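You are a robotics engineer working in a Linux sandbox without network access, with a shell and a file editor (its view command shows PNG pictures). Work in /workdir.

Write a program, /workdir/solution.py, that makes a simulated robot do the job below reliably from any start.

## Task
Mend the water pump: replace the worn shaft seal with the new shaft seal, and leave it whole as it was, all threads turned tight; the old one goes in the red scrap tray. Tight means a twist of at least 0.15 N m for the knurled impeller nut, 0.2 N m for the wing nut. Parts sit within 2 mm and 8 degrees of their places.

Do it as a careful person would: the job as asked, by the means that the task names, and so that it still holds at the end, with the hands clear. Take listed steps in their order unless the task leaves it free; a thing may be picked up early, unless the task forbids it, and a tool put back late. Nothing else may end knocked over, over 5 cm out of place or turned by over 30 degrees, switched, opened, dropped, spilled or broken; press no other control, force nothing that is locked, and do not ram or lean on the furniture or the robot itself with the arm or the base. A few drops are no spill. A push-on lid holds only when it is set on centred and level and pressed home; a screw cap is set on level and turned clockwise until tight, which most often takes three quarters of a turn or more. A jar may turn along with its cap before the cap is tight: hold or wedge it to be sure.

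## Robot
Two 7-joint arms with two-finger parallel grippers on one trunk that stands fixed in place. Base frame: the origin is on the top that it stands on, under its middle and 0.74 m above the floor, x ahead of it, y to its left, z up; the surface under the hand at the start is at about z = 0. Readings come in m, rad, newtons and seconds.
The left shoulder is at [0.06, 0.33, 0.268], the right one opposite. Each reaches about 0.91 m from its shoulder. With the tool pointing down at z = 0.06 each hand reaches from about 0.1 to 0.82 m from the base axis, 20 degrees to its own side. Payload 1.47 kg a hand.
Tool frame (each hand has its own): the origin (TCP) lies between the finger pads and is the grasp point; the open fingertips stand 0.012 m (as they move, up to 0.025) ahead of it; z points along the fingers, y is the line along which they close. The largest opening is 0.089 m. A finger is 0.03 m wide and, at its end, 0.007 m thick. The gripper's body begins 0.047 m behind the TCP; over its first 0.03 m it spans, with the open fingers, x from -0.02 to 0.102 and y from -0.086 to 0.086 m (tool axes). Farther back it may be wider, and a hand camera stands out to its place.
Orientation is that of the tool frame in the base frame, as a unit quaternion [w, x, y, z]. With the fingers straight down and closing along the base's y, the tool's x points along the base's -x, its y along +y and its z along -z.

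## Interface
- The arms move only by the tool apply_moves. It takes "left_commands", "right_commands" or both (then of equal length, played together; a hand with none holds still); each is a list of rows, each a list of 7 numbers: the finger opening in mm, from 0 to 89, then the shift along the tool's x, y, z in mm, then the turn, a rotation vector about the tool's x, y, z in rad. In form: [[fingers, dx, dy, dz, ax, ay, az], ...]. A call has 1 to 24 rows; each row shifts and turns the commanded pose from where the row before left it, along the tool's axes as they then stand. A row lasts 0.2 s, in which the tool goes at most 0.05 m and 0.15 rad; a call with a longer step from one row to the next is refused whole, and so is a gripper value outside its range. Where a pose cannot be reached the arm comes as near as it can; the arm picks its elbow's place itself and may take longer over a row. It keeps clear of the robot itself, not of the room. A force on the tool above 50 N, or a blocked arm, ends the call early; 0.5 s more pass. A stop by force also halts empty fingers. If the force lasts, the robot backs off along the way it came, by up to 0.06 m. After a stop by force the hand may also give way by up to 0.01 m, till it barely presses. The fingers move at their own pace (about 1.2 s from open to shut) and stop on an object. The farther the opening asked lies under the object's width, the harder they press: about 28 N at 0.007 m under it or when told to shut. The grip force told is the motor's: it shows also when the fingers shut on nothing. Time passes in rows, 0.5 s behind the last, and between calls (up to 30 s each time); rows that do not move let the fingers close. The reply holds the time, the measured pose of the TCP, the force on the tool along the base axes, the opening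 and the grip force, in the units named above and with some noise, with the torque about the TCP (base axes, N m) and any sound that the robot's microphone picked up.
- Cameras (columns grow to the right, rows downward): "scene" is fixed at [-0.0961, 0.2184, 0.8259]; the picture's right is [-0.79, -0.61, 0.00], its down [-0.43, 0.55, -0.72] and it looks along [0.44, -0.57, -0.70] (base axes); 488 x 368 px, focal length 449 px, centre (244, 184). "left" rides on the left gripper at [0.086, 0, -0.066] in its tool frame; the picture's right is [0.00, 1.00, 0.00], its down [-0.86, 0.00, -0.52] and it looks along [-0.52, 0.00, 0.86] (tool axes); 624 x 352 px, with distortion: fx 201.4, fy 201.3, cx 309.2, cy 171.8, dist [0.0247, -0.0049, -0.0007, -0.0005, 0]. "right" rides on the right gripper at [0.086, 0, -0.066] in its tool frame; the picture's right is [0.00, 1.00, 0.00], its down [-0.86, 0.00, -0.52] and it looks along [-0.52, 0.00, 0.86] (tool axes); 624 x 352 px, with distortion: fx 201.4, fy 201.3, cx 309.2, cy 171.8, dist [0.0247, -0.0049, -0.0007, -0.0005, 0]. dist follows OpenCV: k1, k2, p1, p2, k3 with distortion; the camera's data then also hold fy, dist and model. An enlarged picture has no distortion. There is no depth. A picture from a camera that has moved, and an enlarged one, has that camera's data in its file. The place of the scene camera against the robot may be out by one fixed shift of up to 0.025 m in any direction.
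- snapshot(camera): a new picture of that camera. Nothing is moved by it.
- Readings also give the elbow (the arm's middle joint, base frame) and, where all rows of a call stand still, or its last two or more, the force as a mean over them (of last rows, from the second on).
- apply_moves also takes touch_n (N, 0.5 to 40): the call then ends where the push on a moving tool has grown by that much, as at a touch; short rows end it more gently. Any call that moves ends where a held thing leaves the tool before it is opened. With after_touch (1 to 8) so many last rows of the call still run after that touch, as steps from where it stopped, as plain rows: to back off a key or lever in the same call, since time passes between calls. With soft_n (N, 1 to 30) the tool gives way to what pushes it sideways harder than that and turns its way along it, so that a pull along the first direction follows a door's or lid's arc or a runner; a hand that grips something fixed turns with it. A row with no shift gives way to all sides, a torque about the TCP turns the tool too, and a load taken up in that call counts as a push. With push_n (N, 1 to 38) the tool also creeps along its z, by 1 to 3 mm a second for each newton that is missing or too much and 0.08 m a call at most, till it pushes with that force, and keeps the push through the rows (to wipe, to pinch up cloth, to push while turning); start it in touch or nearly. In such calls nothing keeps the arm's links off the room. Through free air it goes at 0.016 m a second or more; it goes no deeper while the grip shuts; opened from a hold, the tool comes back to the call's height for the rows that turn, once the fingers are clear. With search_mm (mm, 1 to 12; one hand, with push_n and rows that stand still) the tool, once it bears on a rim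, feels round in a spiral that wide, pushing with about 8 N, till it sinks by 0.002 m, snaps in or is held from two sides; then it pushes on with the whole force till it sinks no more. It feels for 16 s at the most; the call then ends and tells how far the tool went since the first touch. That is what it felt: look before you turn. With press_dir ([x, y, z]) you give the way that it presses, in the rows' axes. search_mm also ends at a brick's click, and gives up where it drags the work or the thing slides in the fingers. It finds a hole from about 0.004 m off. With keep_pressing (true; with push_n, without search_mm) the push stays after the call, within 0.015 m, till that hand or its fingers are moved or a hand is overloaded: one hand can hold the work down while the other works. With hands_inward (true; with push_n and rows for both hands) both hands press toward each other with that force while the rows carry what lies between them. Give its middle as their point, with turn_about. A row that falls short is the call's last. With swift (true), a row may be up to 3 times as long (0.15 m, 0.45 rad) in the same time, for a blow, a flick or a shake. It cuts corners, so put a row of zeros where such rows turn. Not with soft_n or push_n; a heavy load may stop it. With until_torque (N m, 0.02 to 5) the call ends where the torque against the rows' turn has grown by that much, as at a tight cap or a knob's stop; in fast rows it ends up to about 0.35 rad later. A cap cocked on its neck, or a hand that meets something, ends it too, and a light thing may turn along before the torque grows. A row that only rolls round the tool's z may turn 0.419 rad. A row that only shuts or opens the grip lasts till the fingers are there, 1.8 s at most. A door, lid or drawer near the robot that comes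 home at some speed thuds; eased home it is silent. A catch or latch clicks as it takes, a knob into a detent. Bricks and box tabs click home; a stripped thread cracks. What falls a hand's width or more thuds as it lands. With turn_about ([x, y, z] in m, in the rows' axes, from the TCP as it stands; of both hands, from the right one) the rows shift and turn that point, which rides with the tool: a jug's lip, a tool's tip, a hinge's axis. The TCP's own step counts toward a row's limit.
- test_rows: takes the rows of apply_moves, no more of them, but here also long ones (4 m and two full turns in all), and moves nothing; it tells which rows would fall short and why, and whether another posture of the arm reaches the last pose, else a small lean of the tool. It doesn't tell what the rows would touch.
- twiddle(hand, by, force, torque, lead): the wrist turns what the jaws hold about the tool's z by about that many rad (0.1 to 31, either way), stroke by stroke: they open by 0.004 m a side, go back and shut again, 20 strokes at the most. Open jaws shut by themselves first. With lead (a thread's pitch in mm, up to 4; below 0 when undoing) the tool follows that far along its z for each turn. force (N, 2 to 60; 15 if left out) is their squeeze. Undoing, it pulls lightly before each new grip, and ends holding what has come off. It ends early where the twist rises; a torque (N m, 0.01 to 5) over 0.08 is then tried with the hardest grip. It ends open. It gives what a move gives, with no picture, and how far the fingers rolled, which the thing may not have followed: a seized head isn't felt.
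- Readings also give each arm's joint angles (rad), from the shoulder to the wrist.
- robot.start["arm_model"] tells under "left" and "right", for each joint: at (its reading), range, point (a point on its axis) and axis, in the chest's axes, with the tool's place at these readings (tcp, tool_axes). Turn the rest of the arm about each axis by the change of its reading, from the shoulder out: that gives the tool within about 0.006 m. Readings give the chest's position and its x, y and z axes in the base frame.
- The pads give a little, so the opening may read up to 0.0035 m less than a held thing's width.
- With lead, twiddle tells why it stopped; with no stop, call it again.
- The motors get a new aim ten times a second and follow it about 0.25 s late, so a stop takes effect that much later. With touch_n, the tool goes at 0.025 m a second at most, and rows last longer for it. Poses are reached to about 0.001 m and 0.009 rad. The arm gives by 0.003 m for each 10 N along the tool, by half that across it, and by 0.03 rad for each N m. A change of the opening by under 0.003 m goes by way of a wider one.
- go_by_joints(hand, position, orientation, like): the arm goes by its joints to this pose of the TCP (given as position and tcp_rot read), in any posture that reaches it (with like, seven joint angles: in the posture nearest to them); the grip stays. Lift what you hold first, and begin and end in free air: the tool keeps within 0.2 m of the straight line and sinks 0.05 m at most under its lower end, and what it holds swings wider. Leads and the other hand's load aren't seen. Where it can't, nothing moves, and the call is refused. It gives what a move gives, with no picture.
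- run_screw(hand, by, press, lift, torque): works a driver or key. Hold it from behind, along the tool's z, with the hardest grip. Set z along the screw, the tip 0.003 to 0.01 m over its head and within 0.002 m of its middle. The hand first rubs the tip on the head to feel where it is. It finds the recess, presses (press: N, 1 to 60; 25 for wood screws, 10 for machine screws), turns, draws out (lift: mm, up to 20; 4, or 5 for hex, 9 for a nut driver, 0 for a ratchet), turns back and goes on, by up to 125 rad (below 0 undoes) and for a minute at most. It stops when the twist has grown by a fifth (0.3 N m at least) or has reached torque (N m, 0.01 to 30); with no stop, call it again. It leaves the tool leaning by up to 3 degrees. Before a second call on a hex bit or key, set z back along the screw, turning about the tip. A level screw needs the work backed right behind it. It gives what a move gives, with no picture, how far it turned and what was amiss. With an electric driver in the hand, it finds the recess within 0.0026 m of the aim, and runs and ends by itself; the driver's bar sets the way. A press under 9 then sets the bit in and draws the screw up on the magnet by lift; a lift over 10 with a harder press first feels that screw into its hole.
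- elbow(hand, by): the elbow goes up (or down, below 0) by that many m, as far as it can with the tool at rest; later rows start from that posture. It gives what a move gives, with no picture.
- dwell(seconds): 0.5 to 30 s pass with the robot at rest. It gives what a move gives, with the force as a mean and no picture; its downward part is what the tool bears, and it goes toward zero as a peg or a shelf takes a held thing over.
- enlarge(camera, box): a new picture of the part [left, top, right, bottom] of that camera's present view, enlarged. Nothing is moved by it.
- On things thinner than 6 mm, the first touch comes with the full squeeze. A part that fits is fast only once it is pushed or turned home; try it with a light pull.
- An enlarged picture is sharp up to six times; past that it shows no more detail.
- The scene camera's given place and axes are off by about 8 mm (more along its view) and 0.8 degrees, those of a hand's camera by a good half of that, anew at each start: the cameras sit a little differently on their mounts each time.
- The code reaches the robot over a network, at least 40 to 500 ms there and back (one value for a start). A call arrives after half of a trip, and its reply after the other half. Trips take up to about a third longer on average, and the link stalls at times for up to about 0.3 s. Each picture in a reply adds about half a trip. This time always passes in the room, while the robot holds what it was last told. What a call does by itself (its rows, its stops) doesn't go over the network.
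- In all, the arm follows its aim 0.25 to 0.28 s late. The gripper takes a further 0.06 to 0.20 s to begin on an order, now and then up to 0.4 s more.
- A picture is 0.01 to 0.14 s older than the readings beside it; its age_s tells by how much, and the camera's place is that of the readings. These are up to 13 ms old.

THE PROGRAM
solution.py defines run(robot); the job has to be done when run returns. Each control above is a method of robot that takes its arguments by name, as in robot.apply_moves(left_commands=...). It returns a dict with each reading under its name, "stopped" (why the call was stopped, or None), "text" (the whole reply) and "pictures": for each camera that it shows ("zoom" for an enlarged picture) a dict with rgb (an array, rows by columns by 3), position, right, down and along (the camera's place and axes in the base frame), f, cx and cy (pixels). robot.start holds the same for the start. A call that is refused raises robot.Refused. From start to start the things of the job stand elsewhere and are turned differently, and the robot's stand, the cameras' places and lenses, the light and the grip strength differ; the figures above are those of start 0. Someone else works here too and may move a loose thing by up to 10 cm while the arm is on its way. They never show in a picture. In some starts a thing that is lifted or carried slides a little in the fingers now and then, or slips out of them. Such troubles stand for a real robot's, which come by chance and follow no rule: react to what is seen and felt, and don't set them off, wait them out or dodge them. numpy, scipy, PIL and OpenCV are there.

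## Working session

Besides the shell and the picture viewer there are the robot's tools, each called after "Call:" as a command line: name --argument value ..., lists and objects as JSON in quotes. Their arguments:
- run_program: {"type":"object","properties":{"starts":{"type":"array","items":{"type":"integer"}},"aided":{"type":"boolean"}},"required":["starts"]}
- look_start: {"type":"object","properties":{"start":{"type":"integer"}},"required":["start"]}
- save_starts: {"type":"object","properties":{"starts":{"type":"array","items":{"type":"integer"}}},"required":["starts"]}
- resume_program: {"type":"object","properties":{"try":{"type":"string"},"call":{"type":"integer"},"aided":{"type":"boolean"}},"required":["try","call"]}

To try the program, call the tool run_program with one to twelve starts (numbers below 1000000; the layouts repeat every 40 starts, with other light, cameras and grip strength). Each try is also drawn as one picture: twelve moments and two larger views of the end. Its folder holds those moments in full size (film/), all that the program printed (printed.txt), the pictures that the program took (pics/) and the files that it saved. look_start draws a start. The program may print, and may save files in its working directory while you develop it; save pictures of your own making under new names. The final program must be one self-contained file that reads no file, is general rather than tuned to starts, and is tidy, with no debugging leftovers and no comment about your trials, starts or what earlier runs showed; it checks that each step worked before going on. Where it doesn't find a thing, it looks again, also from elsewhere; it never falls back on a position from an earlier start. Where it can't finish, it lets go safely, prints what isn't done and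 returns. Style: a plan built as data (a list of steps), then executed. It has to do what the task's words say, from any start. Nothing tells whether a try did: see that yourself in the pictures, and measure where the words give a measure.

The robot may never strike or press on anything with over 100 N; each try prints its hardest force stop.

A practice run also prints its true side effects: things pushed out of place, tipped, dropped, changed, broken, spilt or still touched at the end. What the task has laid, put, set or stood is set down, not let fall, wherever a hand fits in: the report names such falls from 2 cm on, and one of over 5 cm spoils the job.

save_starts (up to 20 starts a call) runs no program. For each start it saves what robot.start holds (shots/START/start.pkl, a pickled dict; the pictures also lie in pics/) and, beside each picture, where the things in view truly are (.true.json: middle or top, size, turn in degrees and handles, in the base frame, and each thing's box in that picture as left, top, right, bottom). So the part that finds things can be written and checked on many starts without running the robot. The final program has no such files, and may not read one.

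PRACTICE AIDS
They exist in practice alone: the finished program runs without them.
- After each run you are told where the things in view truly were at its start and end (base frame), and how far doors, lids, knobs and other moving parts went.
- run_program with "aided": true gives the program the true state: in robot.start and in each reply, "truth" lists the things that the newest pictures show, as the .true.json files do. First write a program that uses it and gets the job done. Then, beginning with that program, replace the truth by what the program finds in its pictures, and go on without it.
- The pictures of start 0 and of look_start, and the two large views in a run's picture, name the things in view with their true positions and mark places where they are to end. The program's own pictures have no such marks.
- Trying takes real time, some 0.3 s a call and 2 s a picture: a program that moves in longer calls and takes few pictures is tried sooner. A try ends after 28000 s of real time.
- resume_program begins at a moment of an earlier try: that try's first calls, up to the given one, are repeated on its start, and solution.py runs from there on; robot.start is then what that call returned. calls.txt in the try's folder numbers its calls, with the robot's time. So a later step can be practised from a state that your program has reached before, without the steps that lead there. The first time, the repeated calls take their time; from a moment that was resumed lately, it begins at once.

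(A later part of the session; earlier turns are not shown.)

```bash
cd /workdir; cat src/a_head.py src/b_vision.py
```

```text
"""Replace the shaft seal of a water pump, working with the right arm and its hand camera."""
from dataclasses import dataclass, field, replace
from functools import lru_cache
from itertools import chain, islice, product

import cv2
import numpy as np
from scipy import ndimage
from scipy.optimize import least_squares
from scipy.spatial.transform import Rotation

PI = np.pi
UPRIGHT = np.array([0.0, 0.0, 1.0])


class Trouble(Exception):
    """Something did not go as expected."""


class OutOfReach(Trouble):
    """The arm fell short of a pose."""


def at(place, z):
    """The point over a place at the height z."""
    return np.array([place[0], place[1], z])


def heading(angle):
    return np.array([np.cos(angle), np.sin(angle), 0.0])


def apart(a, b):
    """The distance of two places, seen from above."""
    return float(np.hypot(a[0] - b[0], a[1] - b[1]))


def nearest(angle, to, period=2 * PI):
    """The angle's equivalent that lies nearest to another."""
    return to + (angle - to + period / 2) % period - period / 2


def about_z(angle):
    return Rotation.from_rotvec([0.0, 0.0, angle])


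# ---------------------------------------------------------------- pictures

CAMERA_AXES = ("right", "down", "along")


class Mount:
    """Where the hand camera sits on the tool: the given place and a correction that is measured."""
    spread = np.array([0.005] * 3 + [0.007] * 3)

    def __init__(self, picture, tcp, tool):
        self.place = tool.inv().apply(np.array(picture["position"]) - tcp)
        self.axes = tool.inv() * camera_axes(picture)
        self.error = np.zeros(6)

    def axes_at(self, tool):
        return dict(zip(CAMERA_AXES, (tool * self.axes).as_matrix().T))


def camera_axes(picture):
    return Rotation.from_matrix(np.column_stack([picture[name] for name in CAMERA_AXES]))


class View:
    """A picture of the hand camera, with the tool's place at that moment."""

    def __init__(self, picture, tcp, mount):
        self.rgb = np.asarray(picture["rgb"], np.float32)
        self.smooth = cv2.GaussianBlur(self.rgb, (0, 0), 0.8)
        self.focal = np.array([picture["f"], picture.get("fy", picture["f"])])
        self.centre = np.array([picture["cx"], picture["cy"]]) - 0.5
        self.dist = picture.get("dist")
        self.axes = camera_axes(picture)
        self.tcp, self.tool, self.mount = tcp, self.axes * mount.axes.inv(), mount

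    def camera(self):
        error = self.mount.error
        return self.tcp + self.tool.apply(self.mount.place + error[:3]), self.axes * Rotation.from_rotvec(error[3:])

    def project(self, points):
        place, axes = self.camera()
        q = (points - place) @ axes.as_matrix()
        depth = np.maximum(q[..., 2], 1e-3)
        x, y = q[..., 0] / depth, q[..., 1] / depth
        if self.dist is not None:
            k1, k2, p1, p2, k3 = self.dist
            r = np.minimum(x * x + y * y, 3.5)
            x, y = x * k + 2 * p1 * x * y + p2 * (r + 2 * x * x), y * k + p1 * (r + 2 * y * y) + 2 * p2 * x * y
        return np.stack([x, y], -1) * self.focal + self.centre

    def scale(self, point):
        """Pixels per metre at a point."""
        place, axes = self.camera()
        return self.focal[0] / max(axes.inv().apply(point - place)[2], 0.02)

    def shows(self, pixels, border=2):
        height, width = self.rgb.shape[:2]
        u, v = pixels[..., 0], pixels[..., 1]
        return (u > border) & (v > border) & (u < width - 1 - border) & (v < height - 1 - border)

    def sample(self, pixels, image=None):
        grid = np.clip(pixels, -9, 9999).astype(np.float32).reshape(len(pixels), -1, 2)
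        found = cv2.remap(self.smooth if image is None else image, grid, None, cv2.INTER_LINEAR,
                          borderMode=cv2.BORDER_REPLICATE)
        return found.reshape(*pixels.shape[:-1], -1)

    def flatten(self, grid, z):
        """The picture as seen from above on the plane z, and which of its cells the picture covers."""
        pixels = self.project(grid.points(z))
        blur = 0.5 * grid.cell * self.scale(at(grid.middle, z))
        return self.sample(pixels, cv2.GaussianBlur(self.rgb, (0, 0), max(blur, 0.5))), self.shows(pixels)


class Grid:
    """Square cells round a place on the table; the first index runs along x."""

    def __init__(self, middle, reach, cell):
        self.middle, self.cell, self.half = at(middle, 0.0), cell, int(np.ceil(reach / cell))

    def points(self, z=0.0):
        steps = np.arange(-self.half, self.half + 1) * self.cell
        x, y = np.meshgrid(steps, steps, indexing="ij")
        return self.middle + np.stack([x, y, np.full_like(x, z)], -1)

    def place(self, index):
        return self.middle + at(np.array(index) - self.half, 0.0) * self.cell

    def index(self, points):
        steps = np.round((points[..., :2] - self.middle[:2]) / self.cell).astype(int) + self.half
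        return tuple(np.moveaxis(np.clip(steps, 0, 2 * self.half), -1, 0))


def edge_field(image):
    """For each pixel a complex number: its length tells how clear an edge is, its angle twice the normal's."""
    image = np.sqrt(image + 8.0)
    gx, gy = np.gradient(image, axis=(0, 1))
    xx, yy, xy = (gx * gx).sum(-1), (gy * gy).sum(-1), (gx * gy).sum(-1)
    return (xx - yy + 2j * xy) / (xx + yy + 0.2 ** 2)


def ring_match(view, grid, rims, foot):
    """For each cell, how well level rims (radius, height) round it match the picture's edges."""
    margin = int(np.ceil(max(radius for radius, _ in rims) / grid.cell)) + 2
    wide = Grid(grid.middle, (grid.half + margin - 0.5) * grid.cell, grid.cell)
    x, y = np.meshgrid(*[np.arange(-margin, margin + 1.0)] * 2, indexing="ij")
    total = 0.0
    for z in sorted({z for _, z in rims}):
        image, seen = view.flatten(wide, foot + z)
        edges = edge_field(image) * seen
        kernel = 0.0
        for radius in (r for r, height in rims if height == z):
            band = np.exp(-0.5 * ((np.hypot(x, y) - radius / grid.cell) / 0.6) ** 2)
            kernel = kernel + band / band.sum() * np.exp(2j * np.arctan2(y, x))
        total = total + cv2.filter2D(edges.real, -1, kernel.real) + cv2.filter2D(edges.imag, -1, kernel.imag)
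    return total[margin:-margin, margin:-margin] / len(rims)


def peaks(score, size, least):
    """The indices at which a score is the best of its neighbourhood, the highest first."""
    found = np.argwhere((score == ndimage.maximum_filter(score, size)) & (score > least))
    return sorted(map(tuple, found), key=lambda index: -score[index])


def ring(radius, z, centre=(0.0, 0.0), count=72):
    """A level circle as an outline: pairs of close points along it."""
    angles = np.arange(count)[:, None] * 2 * PI / count + [0.0, 0.01]
    return at(centre, z) + radius * np.stack([np.cos(angles), np.sin(angles), 0 * angles], -1)


def outline_of(rims):
    return np.concatenate([ring(radius, z) for radius, z in rims])


def placed(outline, place, yaw=0.0):
    return outline @ about_z(yaw).as_matrix().T + place


def trace(view, outline):
    """The outline's pixels and normals in the picture."""
    pixels = view.project(outline)
    along = pixels[..., 1, :] - pixels[..., 0, :]
    along /= np.linalg.norm(along, axis=-1, keepdims=True) + 1e-12
    return pixels[..., 0, :], along[..., ::-1] * [1, -1]


def find_edges(view, outline, reach):
    """The edges next to an outline: which of its points have one, at what pixels, with what normals."""
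    pixels, normals = trace(view, outline)
    span = max(reach * view.scale(outline[:, 0].mean(0)), 2.0)
    steps = np.arange(-span, span + 0.01, 0.5)
    lines = pixels[:, None] + normals[:, None] * steps[:, None]
    along = normals[:, None, ::-1] * [1, -1]
    profile = np.sqrt(sum(view.sample(lines + along * k) for k in (-1.5, 0, 1.5)) / 3 + 8.0)
    slope = np.linalg.norm(np.gradient(profile, axis=1), axis=2)
    best = np.clip(np.argmax(slope * np.exp(-0.5 * (steps / span) ** 2), 1), 1, len(steps) - 2)
    before, peak, after = (slope[np.arange(len(best)), best + k] for k in (-1, 0, 1))
    good = (peak >= before) & (peak >= after) & (peak > 0.05) & view.shows(pixels, span)
    shift = steps[best] + 0.25 * (before - after) / np.minimum(before - 2 * peak + after, -1e-9)
    return good, (pixels + normals * shift[:, None])[good], normals[good]


def fit_outline(views, model, start, spread, reaches=(0.0012, 0.0007, 0.0004)):
    """Adjust the numbers of model(numbers), an outline, until it lies on the pictures' edges.

    spread tells how far each number is expected to be from its start.
    """
    start, spread = np.asarray(start, float), np.asarray(spread, float)
    numbers = start
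    for reach in reaches:
        outline = model(numbers)
        found = [(view, view.scale(outline[:, 0].mean(0)), *find_edges(view, outline, reach)) for view in views]

        def misses(x):
            points = model(x)[:, 0]
            gaps = np.concatenate([((view.project(points[good]) - pixels) * normals).sum(1) / scale
                                   for view, scale, good, pixels, normals in found]) / (0.3 * reach)
            return np.r_[0.4 * np.sign(gaps) * np.sqrt(np.log1p(gaps ** 2)), (x - start) / spread]

        numbers = least_squares(misses, numbers, x_scale=spread, max_nfev=15).x
    model(numbers)
    return numbers


def edge_support(view, outline, blur):
    """For each point of outlines (any number of them, in the leading axes), how well an edge runs along it: up to 1."""
    step = max(blur * view.scale(outline.reshape(-1, 3).mean(0)), 0.7)
    image = cv2.resize(cv2.GaussianBlur(view.rgb, (0, 0), step), None, fx=1 / step, fy=1 / step, interpolation=cv2.INTER_LINEAR)
    edges = edge_field(image)
    pixels, normals = trace(view, outline)
    found = view.sample((pixels + 0.5) / step - 0.5, np.stack([edges.real, edges.imag], -1).astype(np.float32))
    wanted = (normals[..., 1] + 1j * normals[..., 0]) ** 2
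    return (found[..., 0] * wanted.real + found[..., 1] * wanted.imag) * view.shows(pixels)


def outline_match(view, outline, blur=0.0003):
    return edge_support(view, outline, blur).mean(-1)


def tones(rgb):
    """Greenness, blueness and brightness, each on a log scale."""
    red, green, blue = np.moveaxis(np.log(rgb + 6.0), -1, 0)
    return np.stack([green - (red + blue) / 2, blue - red, (red + green + blue) / 3], -1)


def blueness(rgb):
    return tones(rgb)[..., 1]


def redness(rgb):
    return (rgb[..., 0] - rgb[..., 1]) / (rgb[..., 0] + rgb[..., 1] + 12.0)
```

```bash
cd /workdir; cat src/c_things.py
```

```text
# ---------------------------------------------------------------- the things and how they look
# A rim is a level round edge, (radius, height over the thing's foot). Lengths are in m, openings in mm.
# A block is (x from, x to, y from, y to, height), a drum an upright cylinder (radius, height).
# The pump's x runs from its axis toward the outlet, its y through the two studs.

COVER_RIMS, COVER_SEAT = ((0.0199, 0.040), (0.01455, 0.040), (0.0449, 0.0125)), 0.096
CASING_RIMS = ((0.035, 0.1008), (0.0449, 0.1015))
HUB_RIMS, HUB_SEAT = ((0.00695, 0.009), (0.00333, 0.009)), 0.110
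SHAFT_TOP, STUD_TOP, STUD_SPAN = 0.113, 0.119, 0.062
EAR_TOP, EAR_THICKNESS, EAR_RADIUS = 0.014, 0.008, 0.0095
PUMP_BLOCKS = ((-0.065, 0.065, -0.065, 0.065, 0.012), (0.0, 0.072, -0.025, 0.025, 0.056), (0.04, 0.075, -0.012, 0.012, 0.098),
               (-0.010, 0.010, 0.04, 0.072, 0.102), (-0.003, 0.003, 0.059, 0.065, STUD_TOP),
               (-0.010, 0.010, -0.072, -0.04, 0.102), (-0.003, 0.003, -0.065, -0.059, STUD_TOP))
PUMP_DRUMS = ((0.048, 0.076), (0.005, SHAFT_TOP))
CASING_WALL = 0.035, 0.046, 0.102       # its inner and outer radius, and its height
TRAY_HALF, TRAY_WALL, TRAY_TOP, TRAY_FLOOR = np.array([0.054, 0.044]), 0.004, 0.031, 0.004
PITCH, THREAD = 0.001, 0.006
GOOD_MATCH = 0.45


def wing_outline():
    """Both faces of both wings of a wing nut; they lie along x."""
    corners = np.array([(5.5, 9.2), (8.6, 18), (9.8, 19.6), (11, 20), (13.5, 20), (15, 19), (15.9, 17.3), (16.5, 12.3),
                        (16.2, 11.2), (12.2, 5.2), (7, 2.9)])
    run = np.r_[0, np.cumsum(np.linalg.norm(np.diff(corners, axis=0), axis=1))]
    steps = np.arange(0.5, run[-1] - 0.5, 0.8)[:, None] + [0.0, 0.05]
    x, z = np.interp(steps, run, corners[:, 0]), np.interp(steps, run, corners[:, 1])
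    return np.concatenate([np.stack([end * x, face + 0 * x, z], -1) for end in (1, -1) for face in (1.5, -1.5)]) / 1000


def ear_outline(z):
    """The ends of the two ears that the studs go through; they lie along y."""
    outer_half = ring(EAR_RADIUS, z, (0, STUD_SPAN), 48)[:25]
    return np.concatenate([outer_half, outer_half * [-1, -1, 1]])


def on_studs(outline):
    return np.concatenate([outline + [0, side * STUD_SPAN, 0] for side in (1, -1)])


def tray_outline():
    corners = np.array([(1, 1), (-1, 1), (-1, -1), (1, -1), (1, 1)])
    steps = (np.arange(4)[:, None] + np.linspace(0.15, 0.85, 12)).reshape(-1, 1) + [0.0, 0.01]
    x, y = (np.interp(steps, range(5), corners[:, k]) for k in (0, 1))
    return np.concatenate([np.stack([x * TRAY_HALF[0], y * TRAY_HALF[1], z + 0 * x], -1) for z in (0.0, TRAY_TOP)])


def tray_blocks():
    (x, y), wall = TRAY_HALF, TRAY_WALL
    return ((-x, x, -y, y, TRAY_FLOOR), (-x, wall - x, -y, y, TRAY_TOP), (x - wall, x, -y, y, TRAY_TOP),
            (-x, x, -y, wall - y, TRAY_TOP), (-x, x, y - wall, y, TRAY_TOP))


@dataclass(eq=False)
class Part:
    """A part of the pump, and what is known of where it is.

    Its state is "pump" (in its place), "loose" (over its shaft or studs, but not known to be home), "hand",
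    "table" (seen to stand upright there), "fallen" (lying anywhere, anyhow), "tray" or "lost".
    """
    name: str
    hue: tuple                  # its greenness and blueness
    rims: tuple                 # those that show best from above
    under_rims: tuple           # those that show from below
    drums: tuple                # these and its blocks enclose it
    width: float                # between the fingers
    opening: float              # of the fingers round it
    grip: float                 # height of the TCP over its foot
    waist: float                # height at which it is taken when it is not upright
    seat: float                 # height of its foot on the pump
    more_rims: tuple = ()       # others that show from above
    blocks: tuple = ()
    marks: np.ndarray = None    # edges that show how it is turned
    stud: int = 0               # the side of the stud that it sits on; 0 for the pump's axis
    flat: bool = False          # gripped by flat faces, which lie along its x
    reversible: bool = False    # has the same outline upside down
    chamfer: bool = False       # its bore has one, and that end has to be up
    stroke: float = 0.0         # a nut's turn in one grip
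    torques: tuple = ()         # the twist that a nut is given; the lower ones are for fingers that slip
    state: str = "pump"
    place: np.ndarray = None    # of its foot
    axis: np.ndarray = field(default_factory=lambda: UPRIGHT)       # from its foot to its top
    tumbled: bool = False       # has been lost from sight, and may have turned over
    yaw: float = 0.0
    rise: float = 0.0           # how far it stands over its seat

    @property
    def radius(self):
        return max([radius for radius, _ in self.drums] + [block[3] for block in self.blocks])

    @property
    def height(self):
        return max(height for _, height in self.drums)

    @property
    def guide(self):
        """The height of the shaft or studs that it goes over."""
        return STUD_TOP if self.stud or self.radius > STUD_SPAN else SHAFT_TOP

    def lean(self, toward):
        """How far it leans toward a heading, when it has fallen."""
        return np.arctan2(self.axis @ heading(toward), self.axis[2])


def make_parts():
    seal = dict(rims=((0.01255, 0.012), (0.0053, 0.0112)), under_rims=((0.01255, 0.0), (0.0053, 0.0008)),
                drums=((0.0125, 0.012),), width=25, opening=35, grip=0.0272, waist=0.006, seat=0.076, reversible=True)
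    wing_nut = dict(hue=(0.0, 0.0), rims=HUB_RIMS, under_rims=raised(HUB_RIMS, -0.009), marks=wing_outline(),
                    drums=((0.0165, 0.020),), width=3.2, opening=43, grip=0.0355, waist=0.0135, seat=HUB_SEAT,
                    flat=True, stroke=PI, torques=(0.30, 0.24))
    parts = [
        Part("first wing nut", stud=1, **wing_nut),
        Part("second wing nut", stud=-1, **wing_nut),
        Part("cover", hue=(0.03, 0.55), rims=COVER_RIMS,
             under_rims=((0.0449, 0.0055), (0.0343, 0.0), (0.030, 0.0), (0.0149, 0.0057)),
             marks=np.concatenate([ear_outline(EAR_TOP), on_studs(ring(0.0037, EAR_TOP, count=36))]),
             drums=((0.046, 0.016), (0.020, 0.040)), blocks=((-0.010, 0.010, -0.072, 0.072, 0.016),),
             width=40, opening=54, grip=0.046, waist=0.028, seat=COVER_SEAT),
        Part("knurled nut", hue=(0.0, 0.0), rims=((0.0106, 0.012), (0.0034, 0.012)), under_rims=((0.0106, 0.0), (0.0034, 0.0)),
             drums=((0.011, 0.012),), width=22, opening=32, grip=0.028, waist=0.006, seat=0.104,
             reversible=True, chamfer=True, stroke=4.6, torques=(0.22, 0.18, 0.155)),
        Part("impeller", hue=(0.34, -1.13), rims=((0.01095, 0.016), (0.0053, 0.016)), under_rims=((0.033, 0.0), (0.0053, 0.0)),
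             more_rims=((0.0239, 0.006), (0.033, 0.006)),
             drums=((0.033, 0.010), (0.011, 0.016)), width=22, opening=33, grip=0.0332, waist=0.014, seat=0.088),
        Part("worn seal", hue=(-0.05, -0.62), **seal),
        Part("new seal", hue=(-0.06, 0.88), state="lost", **seal),
    ]
    return {part.name: part for part in parts}


def raised(rims, by):
    return tuple((radius, z + by) for radius, z in rims)


def best_place(view, rims, near, reach, cell=0.0005):
    """Where within reach of a foot point the rims match best, and how well."""
    grid = Grid(near, reach, cell)
    score = ring_match(view, grid, rims, near[2])
    best = np.unravel_index(np.argmax(score), score.shape)
    return at(grid.place(best), near[2]), score[best]


def best_yaw(views, outline, place, around, reach=PI / 2, step=0.01, blur=0.0004):
    """How an outline at a place is most likely turned, and how well it then matches."""
    yaws = around + np.arange(-reach, reach, step)
    outlines = np.stack([placed(outline, place, yaw) for yaw in yaws])
    score = np.mean([outline_match(view, outlines, blur) for view in views], 0)
    return yaws[np.argmax(score)], score.max()


def colour_fits(view, part, foot):
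    radius, z = max(part.rims)
    return abs(np.median(blueness(view.sample(view.project(ring(0.8 * radius, z)[:, 0] + foot)))) - part.hue[1]) < 0.35 + 0.2 * abs(part.hue[1])


def see_part(view, part, near, reach):
    """The foot point and yaw of a part that stands upright within reach of a foot point, or None."""
    foot, _ = best_place(view, part.rims, near, reach)
    rims = outline_of(part.rims)
    foot[:2] = fit_outline([view], lambda x: placed(rims, at(x, near[2])), foot[:2], [0.002] * 2, (0.0006, 0.0004))
    each = [outline_match(view, placed(ring(*rim), foot)) for rim in part.rims]
    if np.mean(each) < GOOD_MATCH or min(each) < 0.2 or not colour_fits(view, part, foot):
        return None
    return foot, part.yaw if part.marks is None else best_yaw([view], part.marks, foot, part.yaw)[0]


def shows_chamfer(view, part):
    """Whether the bore of a standing part has a chamfer on top: a ring round it that is shaded unlike the face."""
    (radius, height), _ = part.rims
    top = part.place + UPRIGHT * height
    x = fit_outline([view], lambda x: ring(x[2], top[2], x), [*top[:2], radius], [0.001, 0.001, 0.0005], (0.0005, 0.0003))
    bore, edge, face = (tones(view.sample(view.project(ring(share * x[2], top[2], x)[:, 0]), view.rgb))[:, 2]
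                        for share in (0.276, 0.333, 0.4))
    return np.abs(edge - face).mean() > 0.25 * np.abs(bore - face).mean()


def likely_places(view, rims, middle, reach, blue=False, count=4):
    """The places in a wide view where level rims may be, the likeliest first."""
    radius, top = max(rims)
    grid = Grid(middle, reach, max(0.0008, 0.8 / view.scale(at(middle, top))))
    score = ring_match(view, grid, rims, 0.0)
    if blue:
        colour = cv2.GaussianBlur(blueness(view.flatten(grid, top)[0]), (0, 0), 0.4 * radius / grid.cell)
        score = score * np.clip(colour / 0.4, 0.2, 1.0)
    return [grid.place(index) for index in peaks(score, int(0.02 / grid.cell), 0.2)[:count]]


def likeness(rgb, part):
    """How much colours are like a part's: 0 to 1."""
    hue = np.array(part.hue)
    return np.exp(-0.5 * (((tones(rgb)[..., :2] - hue) / ([0.04, 0.15] + 0.2 * np.abs(hue))) ** 2).sum(-1))


def patches(view, part, near):
    """For each pixel, how much a patch of the part's size and colour, with sharp edges, stands out there."""
    size = min(part.radius, 0.045) * view.scale(near)
    sharp = cv2.GaussianBlur(np.abs(edge_field(view.smooth)), (0, 0), 0.2 * size)
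    cue = (likeness(view.smooth, part) * np.minimum(sharp / 0.15, 1)).astype(np.float32)
    return np.maximum(cv2.GaussianBlur(cue, (0, 0), 0.55 * size) - 0.8 * cv2.GaussianBlur(cue, (0, 0), 1.3 * size), 0)


@lru_cache(maxsize=None)
def edges_of(part):
    """A part's edges about its middle, and for each point on them the normals of two faces; it shows if one of them does."""
    edges, faces = [], []
    for rims, level in ((part.rims + part.more_rims, UPRIGHT), (part.under_rims, -UPRIGHT)):
        for radius, z in rims:
            edges.append(ring(radius, z, count=24 if radius > 0.006 else 12))
            outward = edges[-1][:, 0] * [1, 1, 0] * (radius == max(rims)[0])
            faces.append(np.stack([np.tile(level, (len(outward), 1)), outward], 1))
    if part.flat:
        edges.append(part.marks[::3])
        faces.append(np.tile([[0, 1, 0], [0, -1, 0]], (len(edges[-1]), 1, 1)))
    elif part.marks is not None:
        for level, drop in ((UPRIGHT, 0.0), (-UPRIGHT, EAR_THICKNESS)):
            edges.append(part.marks[::3] - UPRIGHT * drop)
            faces.append(np.tile(level, (len(edges[-1]), 2, 1)))
    return np.concatenate(edges) - UPRIGHT * part.height / 2, np.concatenate(faces)


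def pose_match(view, part, middles, turns, blur):
    """For each of many poses, how well the part's visible edges, its two flanks and its colour fit the picture."""
    def posed(points):
        return points @ turns.transpose(0, 2, 1) + middles[:, None]

    (edges, faces), (radius, top) = edges_of(part), part.rims[0]
    to_camera = np.einsum("pji,pj->pi", turns, view.camera()[0] - middles)
    across = np.cross(UPRIGHT, to_camera / np.linalg.norm(to_camera, axis=1, keepdims=True))[:, None]
    side_on = np.linalg.norm(across, axis=-1)
    steps = (np.linspace(0.15, 0.85, 7)[:, None] + [0.0, 0.01]).reshape(-1, 1) * UPRIGHT * top - UPRIGHT * part.height / 2
    flanks = [posed(steps + way * radius * across / side_on[..., None]) for way in (1, -1)]
    outlines = np.concatenate([posed(edges.reshape(-1, 3)), *flanks], 1).reshape(len(middles), -1, 2, 3)
    weights = np.c_[(np.einsum("nki,pi->pnk", faces, to_camera) > 0).any(-1), np.tile(side_on ** 2, len(steps))]
    shape = (edge_support(view, outlines, blur) * weights).sum(-1) / np.maximum(weights.sum(-1), 0.3 * len(edges))
    radius, top = max(part.rims + part.more_rims)
    inside = posed(np.concatenate([ring(max(0.75 * radius, radius - 0.006), share * top - part.height / 2, count=6)[:, 0] for share in (0.1, 0.9)]))
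    return shape * np.minimum(0.4 + likeness(view.sample(view.project(inside)), part).mean(-1), 1.0)


def fit_pose(views, part, near, bench):
    """The match, middle and rotation of the part's best pose near a point: many at random, then ever closer round the best."""
    chance, blur = np.random.default_rng(0), max(0.0014, part.radius / 18)
    middles = near + chance.normal(0, part.radius / 4, (6000, 3)) * [1, 1, 1.5]
    middles[:, 2] = np.abs(middles[:, 2] - 0.005) + 0.005
    turns = Rotation.from_quat(chance.normal(size=(len(middles), 4)))
    while True:
        poses = middles, turns.as_matrix()
        score = np.mean([pose_match(view, part, *poses, blur) for view in views], 0) * bench.may_lie(part, *poses)
        best = np.repeat(np.argsort(-score)[:70], 20)
        if blur < 0.00045:
            return score.max(), middles[best[0]], turns[best[0]]
        steps = chance.normal(0, min(1.4 * blur, 1100 * blur ** 2), (2, len(best), 3))
        spins = chance.uniform(-PI, PI, (len(best), 1)) * (chance.random((len(best), 1)) < 0.2) * UPRIGHT
        middles = middles[best] + steps[0] * [1, 1, 1.5]
        turns = Rotation.from_rotvec(steps[1] / min(part.radius, 0.03)) * turns[best] * Rotation.from_rotvec(spins)
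        blur *= 0.79


def see_lying(views, part, middle, reach, bench):
    """Where round a place a part seems to lie, the likeliest first, from views of several sides."""
    grid = Grid(middle, reach, 0.003)
    points = np.stack([grid.points(z) for z in np.arange(0.006, 0.15, 0.004)])
    score = 0.0
    for view in views:
        pixels = view.project(points)
        score = score + np.sqrt(view.sample(pixels, patches(view, part, middle))[..., 0] * view.shows(pixels)) / len(views)
    poses = [fit_pose(views, part, points[index], bench) for index in peaks(score * bench.may_rest(part, points), (9, 7, 7), 0.1)[:6]]
    return [place for match, place, _ in sorted(poses, key=lambda pose: -pose[0]) if match > 0.55 * GOOD_MATCH]


def pump_rims(closed):
    return raised(COVER_RIMS, COVER_SEAT) if closed else CASING_RIMS


def see_pump(view, closed, near, reach):
    """The axis of the pump, with its cover on or off, or None."""
    outline = outline_of(pump_rims(closed))
    axis, _ = best_place(view, pump_rims(closed), near, reach)
    axis[:2] = fit_outline([view], lambda x: placed(outline, at(x, 0.0)), axis[:2], [0.002] * 2, (0.0008, 0.0005))
    return axis if outline_match(view, placed(outline, axis)) > GOOD_MATCH else None


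def see_pump_yaw(views, closed, axis):
    marks = np.concatenate([ear_outline(HUB_SEAT if closed else 0.102), on_studs(ring(0.002, STUD_TOP, count=24))])
    return outlet_side(views, axis, best_yaw(views, marks, axis, 0.0, step=0.004)[0])


def see_tray(view, middle, reach):
    """The middle and yaw of the red tray, or None."""
    grid, outline = Grid(middle, reach, 0.002), tray_outline()
    image, seen = view.flatten(grid, TRAY_TOP)
    labels, count = ndimage.label(ndimage.binary_closing((redness(image) > 0.3) & seen, iterations=2))
    for label in range(1, count + 1):
        cells = np.argwhere(labels == label)
        centre, sides, angle = cv2.minAreaRect(cells.astype(np.float32))
        short, long = np.sort(sides) * grid.cell
        if 0.078 < short < 0.135 and 0.098 < long < 0.155 and len(cells) > 0.6 * sides[0] * sides[1]:
            shifts = Grid(grid.place(centre), 0.016, 0.002).points().reshape(-1, 3)
            poses = [(*shift[:2], np.radians(angle) + turn) for turn in (0, PI / 2) for shift in shifts]
            outlines = np.stack([placed(outline, at(pose, 0.0), pose[2]) for pose in poses])
            pose = poses[np.argmax(outline_match(view, outlines, 0.0015))]
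            pose = fit_outline([view], lambda x: placed(outline, at(x, 0.0), x[2]), pose, [0.004, 0.004, 0.1], (0.003, 0.002))
            return at(pose, 0.0), pose[2]
    return None


def see_bare_table(view, grid, round_about):
    """The cells that show the bare table top: wide, even patches of the colour that prevails round a place."""
    image, seen = view.flatten(grid, 0.0)
    tone = tones(image)
    near = seen & (np.linalg.norm(grid.points() - at(round_about, 0.0), axis=-1) < 0.25)
    off = np.abs(tone - np.median(tone[near], 0)) / [0.06, 0.22, 0.75]
    even = np.hypot(*np.gradient(tone[..., 2])) < 0.09
    labels, count = ndimage.label(ndimage.binary_opening(seen & even & (off.max(-1) < 1), iterations=2))
    wide = np.bincount(labels.ravel()) * grid.cell ** 2 > 0.006
    return wide[labels] & (labels > 0)


def fit_mount(sightings, mount, axis, yaw, cells):
    """Measure the camera's mount from sightings (view, rims, their place on the pump); gives the pump's axis and yaw."""
    for cell in cells:
        found = []
        for view, rims, place in sightings:
            top = max(z for _, z in rims)
            seen, match = best_place(view, rims, placed(at(place, 0.0), axis, yaw), 25 * cell, cell)
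            if match > 0.4:
                found.append((view, at(place, top), view.project(at(seen, top))))

        def misses(x):
            mount.error = x[:6]
            gaps = [(view.project(placed(point, at(x[6:8], 0.0), x[8])) - pixel) / view.scale(point + axis)
                    for view, point, pixel in found]
            return np.r_[np.ravel(gaps) / 0.0004, x[:6] / mount.spread, (x[8] - yaw) / 0.1]

        x = least_squares(misses, np.r_[mount.error, axis[:2], yaw], loss="soft_l1", x_scale=0.005).x
        mount.error, axis, yaw = x[:6], at(x[6:8], 0.0), x[8]
    return axis, yaw


def refine_mount(views, mount, axis, yaw):
    """Fit the mount and the closed pump to all its rims; gives the pump's axis and yaw, and how well they match."""
    whole = np.concatenate([outline_of(pump_rims(True)), on_studs(outline_of(raised(HUB_RIMS, HUB_SEAT)))])

    def model(x):
        mount.error = x[:6]
        return placed(whole, at(x[6:8], 0.0), x[8])

    x = fit_outline(views, model, np.r_[mount.error, axis[:2], yaw], np.r_[mount.spread, 0.01, 0.01, 0.1],
                    (0.0016, 0.001, 0.0006, 0.0004))
    return at(x[6:8], 0.0), x[8], [outline_match(view, model(x)) for view in views]


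def outlet_side(views, axis, yaw):
    """Of the two ways that the pump may face, the one with the brass outlet at its x."""
    def brass(way):
        spot = placed(ring(0.002, 0.095, (0.071, 0), 8)[:, 0], axis, way)
        return sum(-blueness(view.sample(view.project(spot))).mean() for view in views if view.shows(view.project(spot)).all())

    return max((yaw, yaw + PI), key=brass)
```

```bash
cd /workdir; cat src/d_arm.py src/e_bench.py
```

```text
# ---------------------------------------------------------------- the arm

UP = [0, 0, -1]                 # in the axes of a tool that points down
MOST_SHIFT, MOST_TURN, MOST_ROLL, MOST_ROWS = 0.048, 0.145, 0.41, 24
MOST_TWIST = 2.3                # of the wrist, from where the camera faces away from the shoulder
NEAREST, FARTHEST = 0.187, 0.66  # of the wrist, from the shoulder's axis


@dataclass(eq=False)
class Stance:
    """A pose of the tool, fingers down: the TCP, the heading of the camera's side, and the wrist's lean that way."""
    place: np.ndarray
    yaw: float
    tilt: float = 0.0

    @property
    def tool(self):
        return Rotation.from_euler("ZXY", [self.yaw, PI, -self.tilt])

    def higher(self, by):
        return Stance(self.place + [0, 0, by], self.yaw, self.tilt)

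    def level(self, z):
        return self.higher(z - self.place[2])

    def equals(self, other):
        return np.linalg.norm(self.place - other.place) < 0.002 and abs(self.yaw - other.yaw) + abs(self.tilt - other.tilt) < 0.01

    def resembles(self, other):
        return apart(self.place, other.place) < 0.02 and abs(self.yaw - other.yaw) + 2 * abs(self.tilt - other.tilt) < 0.4


class Arm:
    """One arm with its gripper and camera. Its aim is the commanded pose, from which the next row goes on."""

    def __init__(self, robot, hand):
        self.robot, self.hand, self.reading = robot, hand, robot.start
        self.shoulder = at(np.add(robot.start["chest position"], robot.start["arm_model"][hand]["point"][0]), 0.0)
        self.opening = min(self.gap, 89.0)
        self.aim_here()
        self.mount = Mount(robot.start["pictures"][hand], self.tcp, self.tool)

    def read(self, name):
        return self.reading[f"{self.hand}_{name}"]

    @property
    def tcp(self):
        return np.array(self.read("position"))

    @property
    def tool(self):
        w, x, y, z = self.read("tcp_rot")
        return Rotation.from_quat([x, y, z, w])

    @property
    def camera(self):
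        return self.tcp + self.tool.apply(self.mount.place)

    @property
    def gap(self):
        return self.read("finger_gap") * 1000

    @property
    def stance(self):
        place, tool = self.aim
        _, side, ahead = tool.as_matrix().T
        yaw = nearest(np.arctan2(side[0], -side[1]), self.facing(place, self.read("joint angles")[6]))
        return Stance(place, yaw, np.arcsin(-ahead @ heading(yaw)))

    @property
    def twist(self):
        return self.facing(self.aim[0]) - self.stance.yaw

    def aim_here(self):
        self.aim = self.tcp, self.tool

    def facing(self, place, twist=0.0):
        """The yaw that the tool has over a place with the wrist at this twist."""
        return np.arctan2(place[1] - self.shoulder[1], place[0] - self.shoulder[0]) - twist

    def spans(self, stance):
        """Whether a stance lies in the ring and the twist that the arm works in."""
        wrist = stance.place - stance.tool.apply([0, 0, 0.25])
        return NEAREST <= apart(wrist, self.shoulder) <= FARTHEST and abs(self.facing(stance.place) - stance.yaw) <= MOST_TWIST

    def reaches(self, stances):
        rows = self.rows(stances, cut=False)
        return "fall short" not in self.robot.test_rows(**{f"{self.hand}_commands": rows})["text"]

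    def way(self, start, goal, step=MOST_SHIFT):
        """Stances from one to another, on a curve round the shoulder."""
        ends = np.array([[apart(s.place, self.shoulder), self.facing(s.place), s.place[2], s.yaw, s.tilt] for s in (start, goal)])
        out, swing, rise, turn, lean = np.abs(ends[1] - ends[0])
        count = int(max(np.linalg.norm([out, swing * ends[:, 0].max(), rise]) / step, (turn + lean) / MOST_TURN) * 1.02) + 1
        return [Stance(at(self.shoulder + radius * heading(azimuth), z), yaw, tilt)
                for radius, azimuth, z, yaw, tilt in np.linspace(*ends, count + 1)[1:]]

    def rows(self, stances, origin=None, cut=True):
        """The rows that lead through stances, from the aim or another pose."""
        (place, tool), rows = origin or self.aim, []
        for stance in stances:
            shift, turn = stance.place - place, (tool.inv() * stance.tool).as_rotvec()
            pieces = int(cut * max(np.linalg.norm(shift) / MOST_SHIFT, np.linalg.norm(turn) / MOST_TURN)) + 1
            for _ in range(pieces):
                rows.append([self.opening, *tool.inv().apply(shift / pieces) * 1000, *turn / pieces])
                place, tool = place + shift / pieces, tool * Rotation.from_rotvec(turn / pieces)
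        return np.array(rows).tolist()

    def still(self, count=1):
        return [[self.opening, 0, 0, 0, 0, 0, 0]] * count

    def rolling(self, angle, step=MOST_ROLL):
        """Rows that turn the tool about its own axis, counter-clockwise from above."""
        count = int(abs(angle) / step) + 1
        return [[self.opening, 0, 0, 0, 0, 0, -float(angle) / count]] * count

    def send(self, rows, **options):
        """Play rows. Tells whether a touch, a torque or a search that was asked for ended them."""
        for first in range(0, len(rows), MOST_ROWS):
            some = rows[first:first + MOST_ROWS]
            self.reading = self.robot.apply_moves(**{f"{self.hand}_commands": some}, **options)
            stop, short = self.reading["stopped"], "out of reach" in self.reading["text"]
            for row in some:
                place, tool = self.aim
                self.aim = place + tool.apply(row[1:4]) / 1000, tool * Rotation.from_rotvec(row[4:])
            if stop or short or "push_n" in options:
                self.aim_here()
            if short:
                raise OutOfReach("a pose is out of reach")
            if stop and (not options or any(words in stop for words in ("left the tool", "passed its limit", "blocked"))):
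                raise Trouble(stop)
            if stop:
                return True
        return False

    def go(self, goal, step=MOST_SHIFT, rest=1, **options):
        """Move to a stance; back again if the arm falls short of it."""
        start = self.stance
        try:
            return self.send(self.rows(self.way(start, goal, step)) + self.still(rest), **options)
        except OutOfReach:
            self.send(self.rows(self.way(self.stance, start, step)))
            raise

    def settle(self, goal, opening=None):
        """Make up what the measured pose lacks of a stance and take that as the aim; then maybe set the fingers."""
        rows = self.rows([goal], (self.tcp, self.tool))
        if opening is not None:
            self.opening = opening
            rows += self.still()
        self.send(rows)
        self.aim = goal.place, goal.tool

    def open(self, opening):
        self.opening = opening
        self.send(self.still())
        self.aim_here()

    def unfold(self, stance):
        """Go to a stance by the joints, into a posture from which the wrist can turn far both ways."""
        x, y, z, w = stance.tool.as_quat().tolist()
        azimuth = float(self.facing(stance.place))
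        self.reading = self.robot.go_by_joints(hand=self.hand, position=stance.place.tolist(), orientation=[w, x, y, z],
                                               like=[azimuth, -0.5, 0.0, 2.2, 0.0, 1.3, azimuth - float(stance.yaw)])
        self.aim = stance.place, stance.tool
        if np.linalg.norm(self.tcp - stance.place) > 0.02:
            self.aim_here()
            raise Trouble("the arm did not get over the table")

    def snapshot(self):
        return View(self.robot.snapshot(camera=self.hand)["pictures"][self.hand], self.tcp, self.mount)

    def zoom(self, point, reach):
        """An enlarged view of what lies within reach of a point."""
        whole = View({**self.robot.start["pictures"][self.hand], **self.mount.axes_at(self.tool)}, self.tcp, self.mount)
        size = np.array(whole.rgb.shape[1::-1], float)
        half = size / size[1] * np.clip(reach * whole.scale(point), size[1] / 12, size[1] / 2 - 1)
        middle = np.clip(whole.project(point), half, size - half)
        box = np.r_[middle - half, middle + half].astype(int).tolist()
        return View(self.robot.enlarge(camera=self.hand, box=box)["pictures"]["zoom"], self.tcp, self.mount)


# ---------------------------------------------------------------- the bench, and the room that the hand needs

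MAST_RADIUS = 0.04
MARGINS = (0.001, 0.003, 0.007, 0.011, 0.016)


def fingertips(opening):
    """How far the fingertips stand ahead of the TCP; they swing forward as they shut."""
    return np.sqrt(0.055 ** 2 - (opening / 2000 - 0.009) ** 2) - 0.030


def box_points(x, y, z, spacing=0.011):
    steps = [np.linspace(low, high, int((high - low) / step) + 2) for (low, high), step in zip((x, y, z), (spacing, spacing, 0.04))]
    return np.stack(np.meshgrid(*steps), -1).reshape(-1, 3)


@lru_cache(maxsize=None)
def hand_points(opening):
    """Points that fill the hand, in the tool's frame."""
    half = opening / 2000
    fingers = np.concatenate([box_points((-0.015, 0.015), (half, half + thickness), (-0.012, fingertips(opening) - back), 0.008)
                              for thickness, back in ((0.0075, 0.0), (0.012, 0.016), (0.028, 0.025))])
    return np.concatenate([
        fingers, fingers * [1, -1, 1],
        box_points((-0.020, 0.020), (-half - 0.042, half + 0.042), (-0.047, -0.012)),       # the fingers' links
        box_points((-0.038, 0.038), (-0.055, 0.055), (-0.150, -0.077)),                     # the body
        box_points((-0.056, -0.030), (-0.020, 0.020), (-0.130, -0.077)),                    # its socket
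        box_points((0.030, 0.105), (-0.020, 0.020), (-0.085, -0.047)),                      # the camera
        box_points((-0.048, 0.048), (-0.048, 0.048), (-0.190, -0.150), 0.02),               # the wrist
        box_points((-0.055, 0.055), (-0.055, 0.055), (-0.300, -0.220), 0.02),
    ])


def carried(points, stances):
    """Where points of the tool's frame are in each of some stances."""
    return np.stack([stance.place + stance.tool.apply(points) for stance in stances])


@dataclass(eq=False)
class Hold:
    """How a part sits in the fingers."""
    part: Part
    foot: np.ndarray            # in the tool's frame
    turn: float                 # the part's yaw less the tool's
    tilt: float = 0.0           # of the tool, when the part is upright
    square: bool = True         # known to be upright and in the middle of the fingers

    @property
    def axes(self):
        """The part's axes in the tool's frame."""
        return Stance(self.foot, 0.0, self.tilt).tool.inv()

    def stance(self, foot, yaw, tilt=0.0):
        """The stance with this yaw and tilt that puts the part's foot at a point."""
        stance = Stance(foot, yaw, tilt)
        stance.place = foot - stance.tool.apply(self.foot)
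        return stance

    def standing(self, foot, yaw, tilt):
        """Such a stance, raised so far that neither the hand nor the part dips below that point."""
        stance = self.stance(foot, yaw, tilt)
        lowest = stance.place[2] + stance.tool.apply(self.points(self.part.width))[:, 2].min()
        return stance.higher(max(foot[2] - lowest, 0.0))

    def points(self, opening):
        """Points of the hand at an opening and of the part, in the tool's frame."""
        ends = np.concatenate([ring(self.part.radius * share, z, count=36)[:, 0]
                               for share, z in ((0.3, 0.0), (0.65, 0.0), (1.0, 0.0), (1.0, self.part.drums[0][1]))])
        return np.concatenate([hand_points(opening), self.foot + self.axes.apply(ends)])

    def shown(self, view, outline):
        """Where an outline of the part is, at the moment of a view."""
        return outline @ (view.tool * self.axes * about_z(self.turn)).as_matrix().T + view.tcp + view.tool.apply(self.foot)

    def as_seen(self, view):
        """The hold as a view shows it, after the part may have sagged, tipped or turned; this one if the view does not tell.

        A single view tells the distance badly, so that is fitted and then left aside.
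        """
        def moved(farther, aside, sag, tilt):
            return replace(self, foot=self.foot + farther * ray / np.linalg.norm(ray) + [0, aside, sag], tilt=tilt)

        def best(holds, outline):
            return np.argmax(outline_match(view, np.stack([hold.shown(view, outline) for hold in holds]), 0.0005))

        part, rims = self.part, outline_of(self.part.rims)
        ray = self.foot - [0, 0, part.height] - view.mount.place
        guesses = list(product(np.arange(-0.002, 0.0085, 0.001), [0.0], np.arange(-0.004, 0.014, 0.0006), [0.0]))
        x = fit_outline([view], lambda x: moved(*x).shown(view, rims), guesses[best([moved(*x) for x in guesses], rims)],
                        [0.002, 0.001, 0.002, 0.05], (0.0006, 0.0004))
        if outline_match(view, moved(*x).shown(view, rims)) < GOOD_MATCH:
            return self
        seen = replace(self, foot=self.foot + [0, 0, x[2] if abs(x[2]) > 0.0015 else 0.0])
        if part.marks is not None:
            turns = self.turn + np.arange(-0.5, 0.5, 0.005)
            seen.turn = turns[best([replace(moved(*x), turn=turn) for turn in turns], part.marks)]
        return seen if abs(x[3]) < 0.1 else replace(seen, tilt=x[3], square=False)


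class Bench:
    """What is known of the table: where the things stand and how high they are."""

    def __init__(self, shoulders):
        self.shoulders, self.parts = shoulders, make_parts()
        self.pump, self.pump_yaw, self.tray, self.tray_yaw = None, 0.0, None, 0.0
        self.grid = Grid(shoulders[0] + [0.2, 0.15, 0], 0.6, 0.004)
        self.bare = np.zeros(self.grid.points().shape[:2], bool)
        self.others = np.zeros(self.bare.shape)

    @property
    def closed(self):
        return self.parts["cover"].state in ("pump", "loose")

    def seat(self, part):
        """Where a part's foot is while it is over its shaft or studs."""
        return placed(np.array([0, part.stud * STUD_SPAN, part.seat + part.rise]), self.pump, self.pump_yaw)

    def standing_parts(self, without):
        """Each part whose place is known, with that place and its yaw."""
        for part in self.parts.values():
            if part is without or part.state in ("hand", "lost"):
                continue
            yield (part, self.seat(part), self.pump_yaw) if part.state in ("pump", "loose") else (part, part.place, part.yaw)

    def chart(self, views):
        """Mark the bare table, and take every large unknown patch for the foot of something steep and tall."""
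        self.bare = np.any([see_bare_table(view, self.grid, self.pump) for view in views], 0)
        known = self.bare.copy()
        for place, radius in [(self.pump, 0.12), (self.tray, 0.085), *[(shoulder, 0.14) for shoulder in self.shoulders]]:
            known |= np.linalg.norm(self.grid.points() - place, axis=-1) < radius
        inside = ndimage.distance_transform_edt(~known) * self.grid.cell
        large = ndimage.distance_transform_edt(inside < 0.045) * self.grid.cell < 0.045
        self.others = np.where(large, np.minimum(3 * inside, 0.29), 0.0)

    def solids(self, without):
        """Place, yaw, blocks and drums of each known thing; the first ones are the feet of the robot's mast and arms."""
        yield np.zeros(3), 0.0, (), ((MAST_RADIUS, 0.05),)
        for shoulder in self.shoulders:
            yield shoulder, 0.0, (), ((0.062, 0.06), (0.092, 0.012))
        if self.pump is not None:
            yield self.pump, self.pump_yaw, PUMP_BLOCKS, PUMP_DRUMS
            for part, place, yaw in self.standing_parts(without):
                yield place, yaw, part.blocks, part.drums
        if self.tray is not None:
            yield self.tray, self.tray_yaw, tray_blocks(), ()

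    def heights(self, points, margin, without=None):
        """The height of what stands under points, or within a margin of them."""
        top = self.others[self.grid.index(points)]
        top = np.where(top > 0, np.minimum(top + 3 * margin, 0.29), 0.0)
        if self.pump is not None:
            (inner, outer, height), radius = CASING_WALL, np.linalg.norm((points - self.pump)[..., :2], axis=-1)
            top = np.maximum(top, ((inner - margin <= radius) & (radius <= outer + margin)) * height)
        for place, yaw, blocks, drums in self.solids(without):
            x, y, _ = np.moveaxis(placed(points - place, 0.0, -yaw), -1, 0)
            for x0, x1, y0, y1, height in blocks:
                outside = (x - np.clip(x, x0, x1)) ** 2 + (y - np.clip(y, y0, y1)) ** 2
                top = np.maximum(top, (outside <= margin ** 2) * (place[2] + height))
            for radius, height in drums:
                top = np.maximum(top, (x * x + y * y <= (radius + margin) ** 2) * (place[2] + height))
        return top

    def lacking(self, stances, points, margin, without=None):
        """For each stance, how much higher it has to be for points of the tool to keep a margin from all things."""
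        points = carried(points, stances)
        top = self.heights(points, margin, without)
        return (top + (top > TRAY_FLOOR) * margin / 2 - points[..., 2]).max(1)

    def room(self, stances, points, without=None):
        """For each stance, about how far points of the tool stay from all things, up to 16 mm."""
        from_mast = np.linalg.norm(carried(points, stances)[..., :2], axis=-1).min(1) - MAST_RADIUS
        room = np.zeros(len(stances))
        for kept, margin in zip((0.0, *MARGINS), MARGINS):
            left = np.flatnonzero((room == kept) & (from_mast > margin))
            if len(left):
                room[left[self.lacking([stances[k] for k in left], points, margin, without) < 0.0005]] = margin
        return room

    def hidden(self, point, camera, without):
        """Whether a known thing stands on a point, or between it and a camera."""
        ray = np.linspace(point, camera, 100)
        return (self.heights(ray, 0.004, without) > ray[:, 2]).any()

    def may_rest(self, part, points):
        """Whether a part's middle can be at points: not in mid-air, and not inside another thing, or only as far as it is hollow."""
        lowest = self.heights(points, 0.0, part) + 0.004 - part.height * (part.radius > STUD_SPAN)
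        highest = self.heights(points, 0.004, part) + min(part.radius, 0.03) + 0.008
        return (lowest < points[..., 2]) & (points[..., 2] < highest)

    def may_lie(self, part, middles, turns):
        """For each pose, 1 if a part can lie so; less by the share of its edges that would be inside other things."""
        edges = edges_of(part)[0][:, 0]
        points = edges[::len(edges) // 16] @ turns.transpose(0, 2, 1) + middles[:, None]
        return self.may_rest(part, middles) * (self.heights(points, 0.0, part) < points[..., 2] + 0.004).mean(-1)

    def note(self, part, middle, turn):
        """Take over the pose in which a part was seen to lie."""
        side, _, axis = turn.as_matrix().T
        axis = -axis if part.reversible and axis @ (part.axis + UPRIGHT) < 0 else axis
        part.axis = axis if axis[2] < np.cos(0.35) else UPRIGHT
        part.yaw = nearest(np.arctan2(side[1], side[0]), part.yaw, PI)
        part.place = middle - part.axis * part.height / 2
        lowest = part.place[2] if part.axis is UPRIGHT else middle[2] + turn.apply(edges_of(part)[0][:, 0])[:, 2].min()
        if lowest < 0.003:
            part.place[2] -= lowest
        rise = part.place[2] - part.seat
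        if part.axis is UPRIGHT and apart(middle, self.seat(part)) < 0.004 and -0.004 < rise < part.guide - part.seat - 0.001:
            part.state, part.rise = "loose", 0.0 if rise < 0.0025 else THREAD if part.stroke else rise
        elif part.name == "worn seal" and (np.abs(placed(middle - self.tray, 0.0, -self.tray_yaw)) < [*TRAY_HALF, TRAY_TOP]).all():
            part.state = "tray"
        else:
            part.state = "fallen"

    def workable(self, points):
        """Whether the right hand can work at places without getting behind the mast or near the other arm."""
        own, other = (points - shoulder for shoulder in self.shoulders)
        return (own[..., 0] > 0.1 * np.abs(own[..., 1])) & (np.hypot(other[..., 0], other[..., 1]) > 0.17)

    def free_places(self, part):
        """Bare places within the arm's reach where a part may stand for a while, the best first."""
        points = self.grid.points()

        def away(place):
            return np.linalg.norm(points - at(place, 0.0), axis=-1)

        cover, own = self.parts["cover"], self.shoulders[0]
        taken = [(self.pump, 0.11), (self.tray, 0.07), (np.zeros(3), 0.07), (self.shoulders[1], 0.1)]
        taken += [(place, other.radius + 0.005) for other, place, _ in self.standing_parts(part)]
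        if self.closed and part is not cover:
            taken += [(place, cover.radius + 0.005) for place in islice(self.free_places(cover), 1)]
        spare = np.min([ndimage.distance_transform_edt(self.bare) * self.grid.cell,
                        *[away(place) - radius for place, radius in taken]], 0) - part.radius
        from_tall = np.minimum(ndimage.distance_transform_edt(self.others < 0.02) * self.grid.cell, away((0, 0)) - 0.07)
        cost = away(self.pump) - 3 * np.minimum(spare, 0.045) - 2 * np.minimum(from_tall, 0.12)
        cost[(spare < 0.005) | (away(own) < NEAREST + 0.04) | (away(own) > FARTHEST - 0.03) | ~self.workable(points)] = np.inf
        while np.isfinite(cost.min()):
            place = points[np.unravel_index(np.argmin(cost), cost.shape)]
            yield place
            cost[away(place) < 0.03] = np.inf
```

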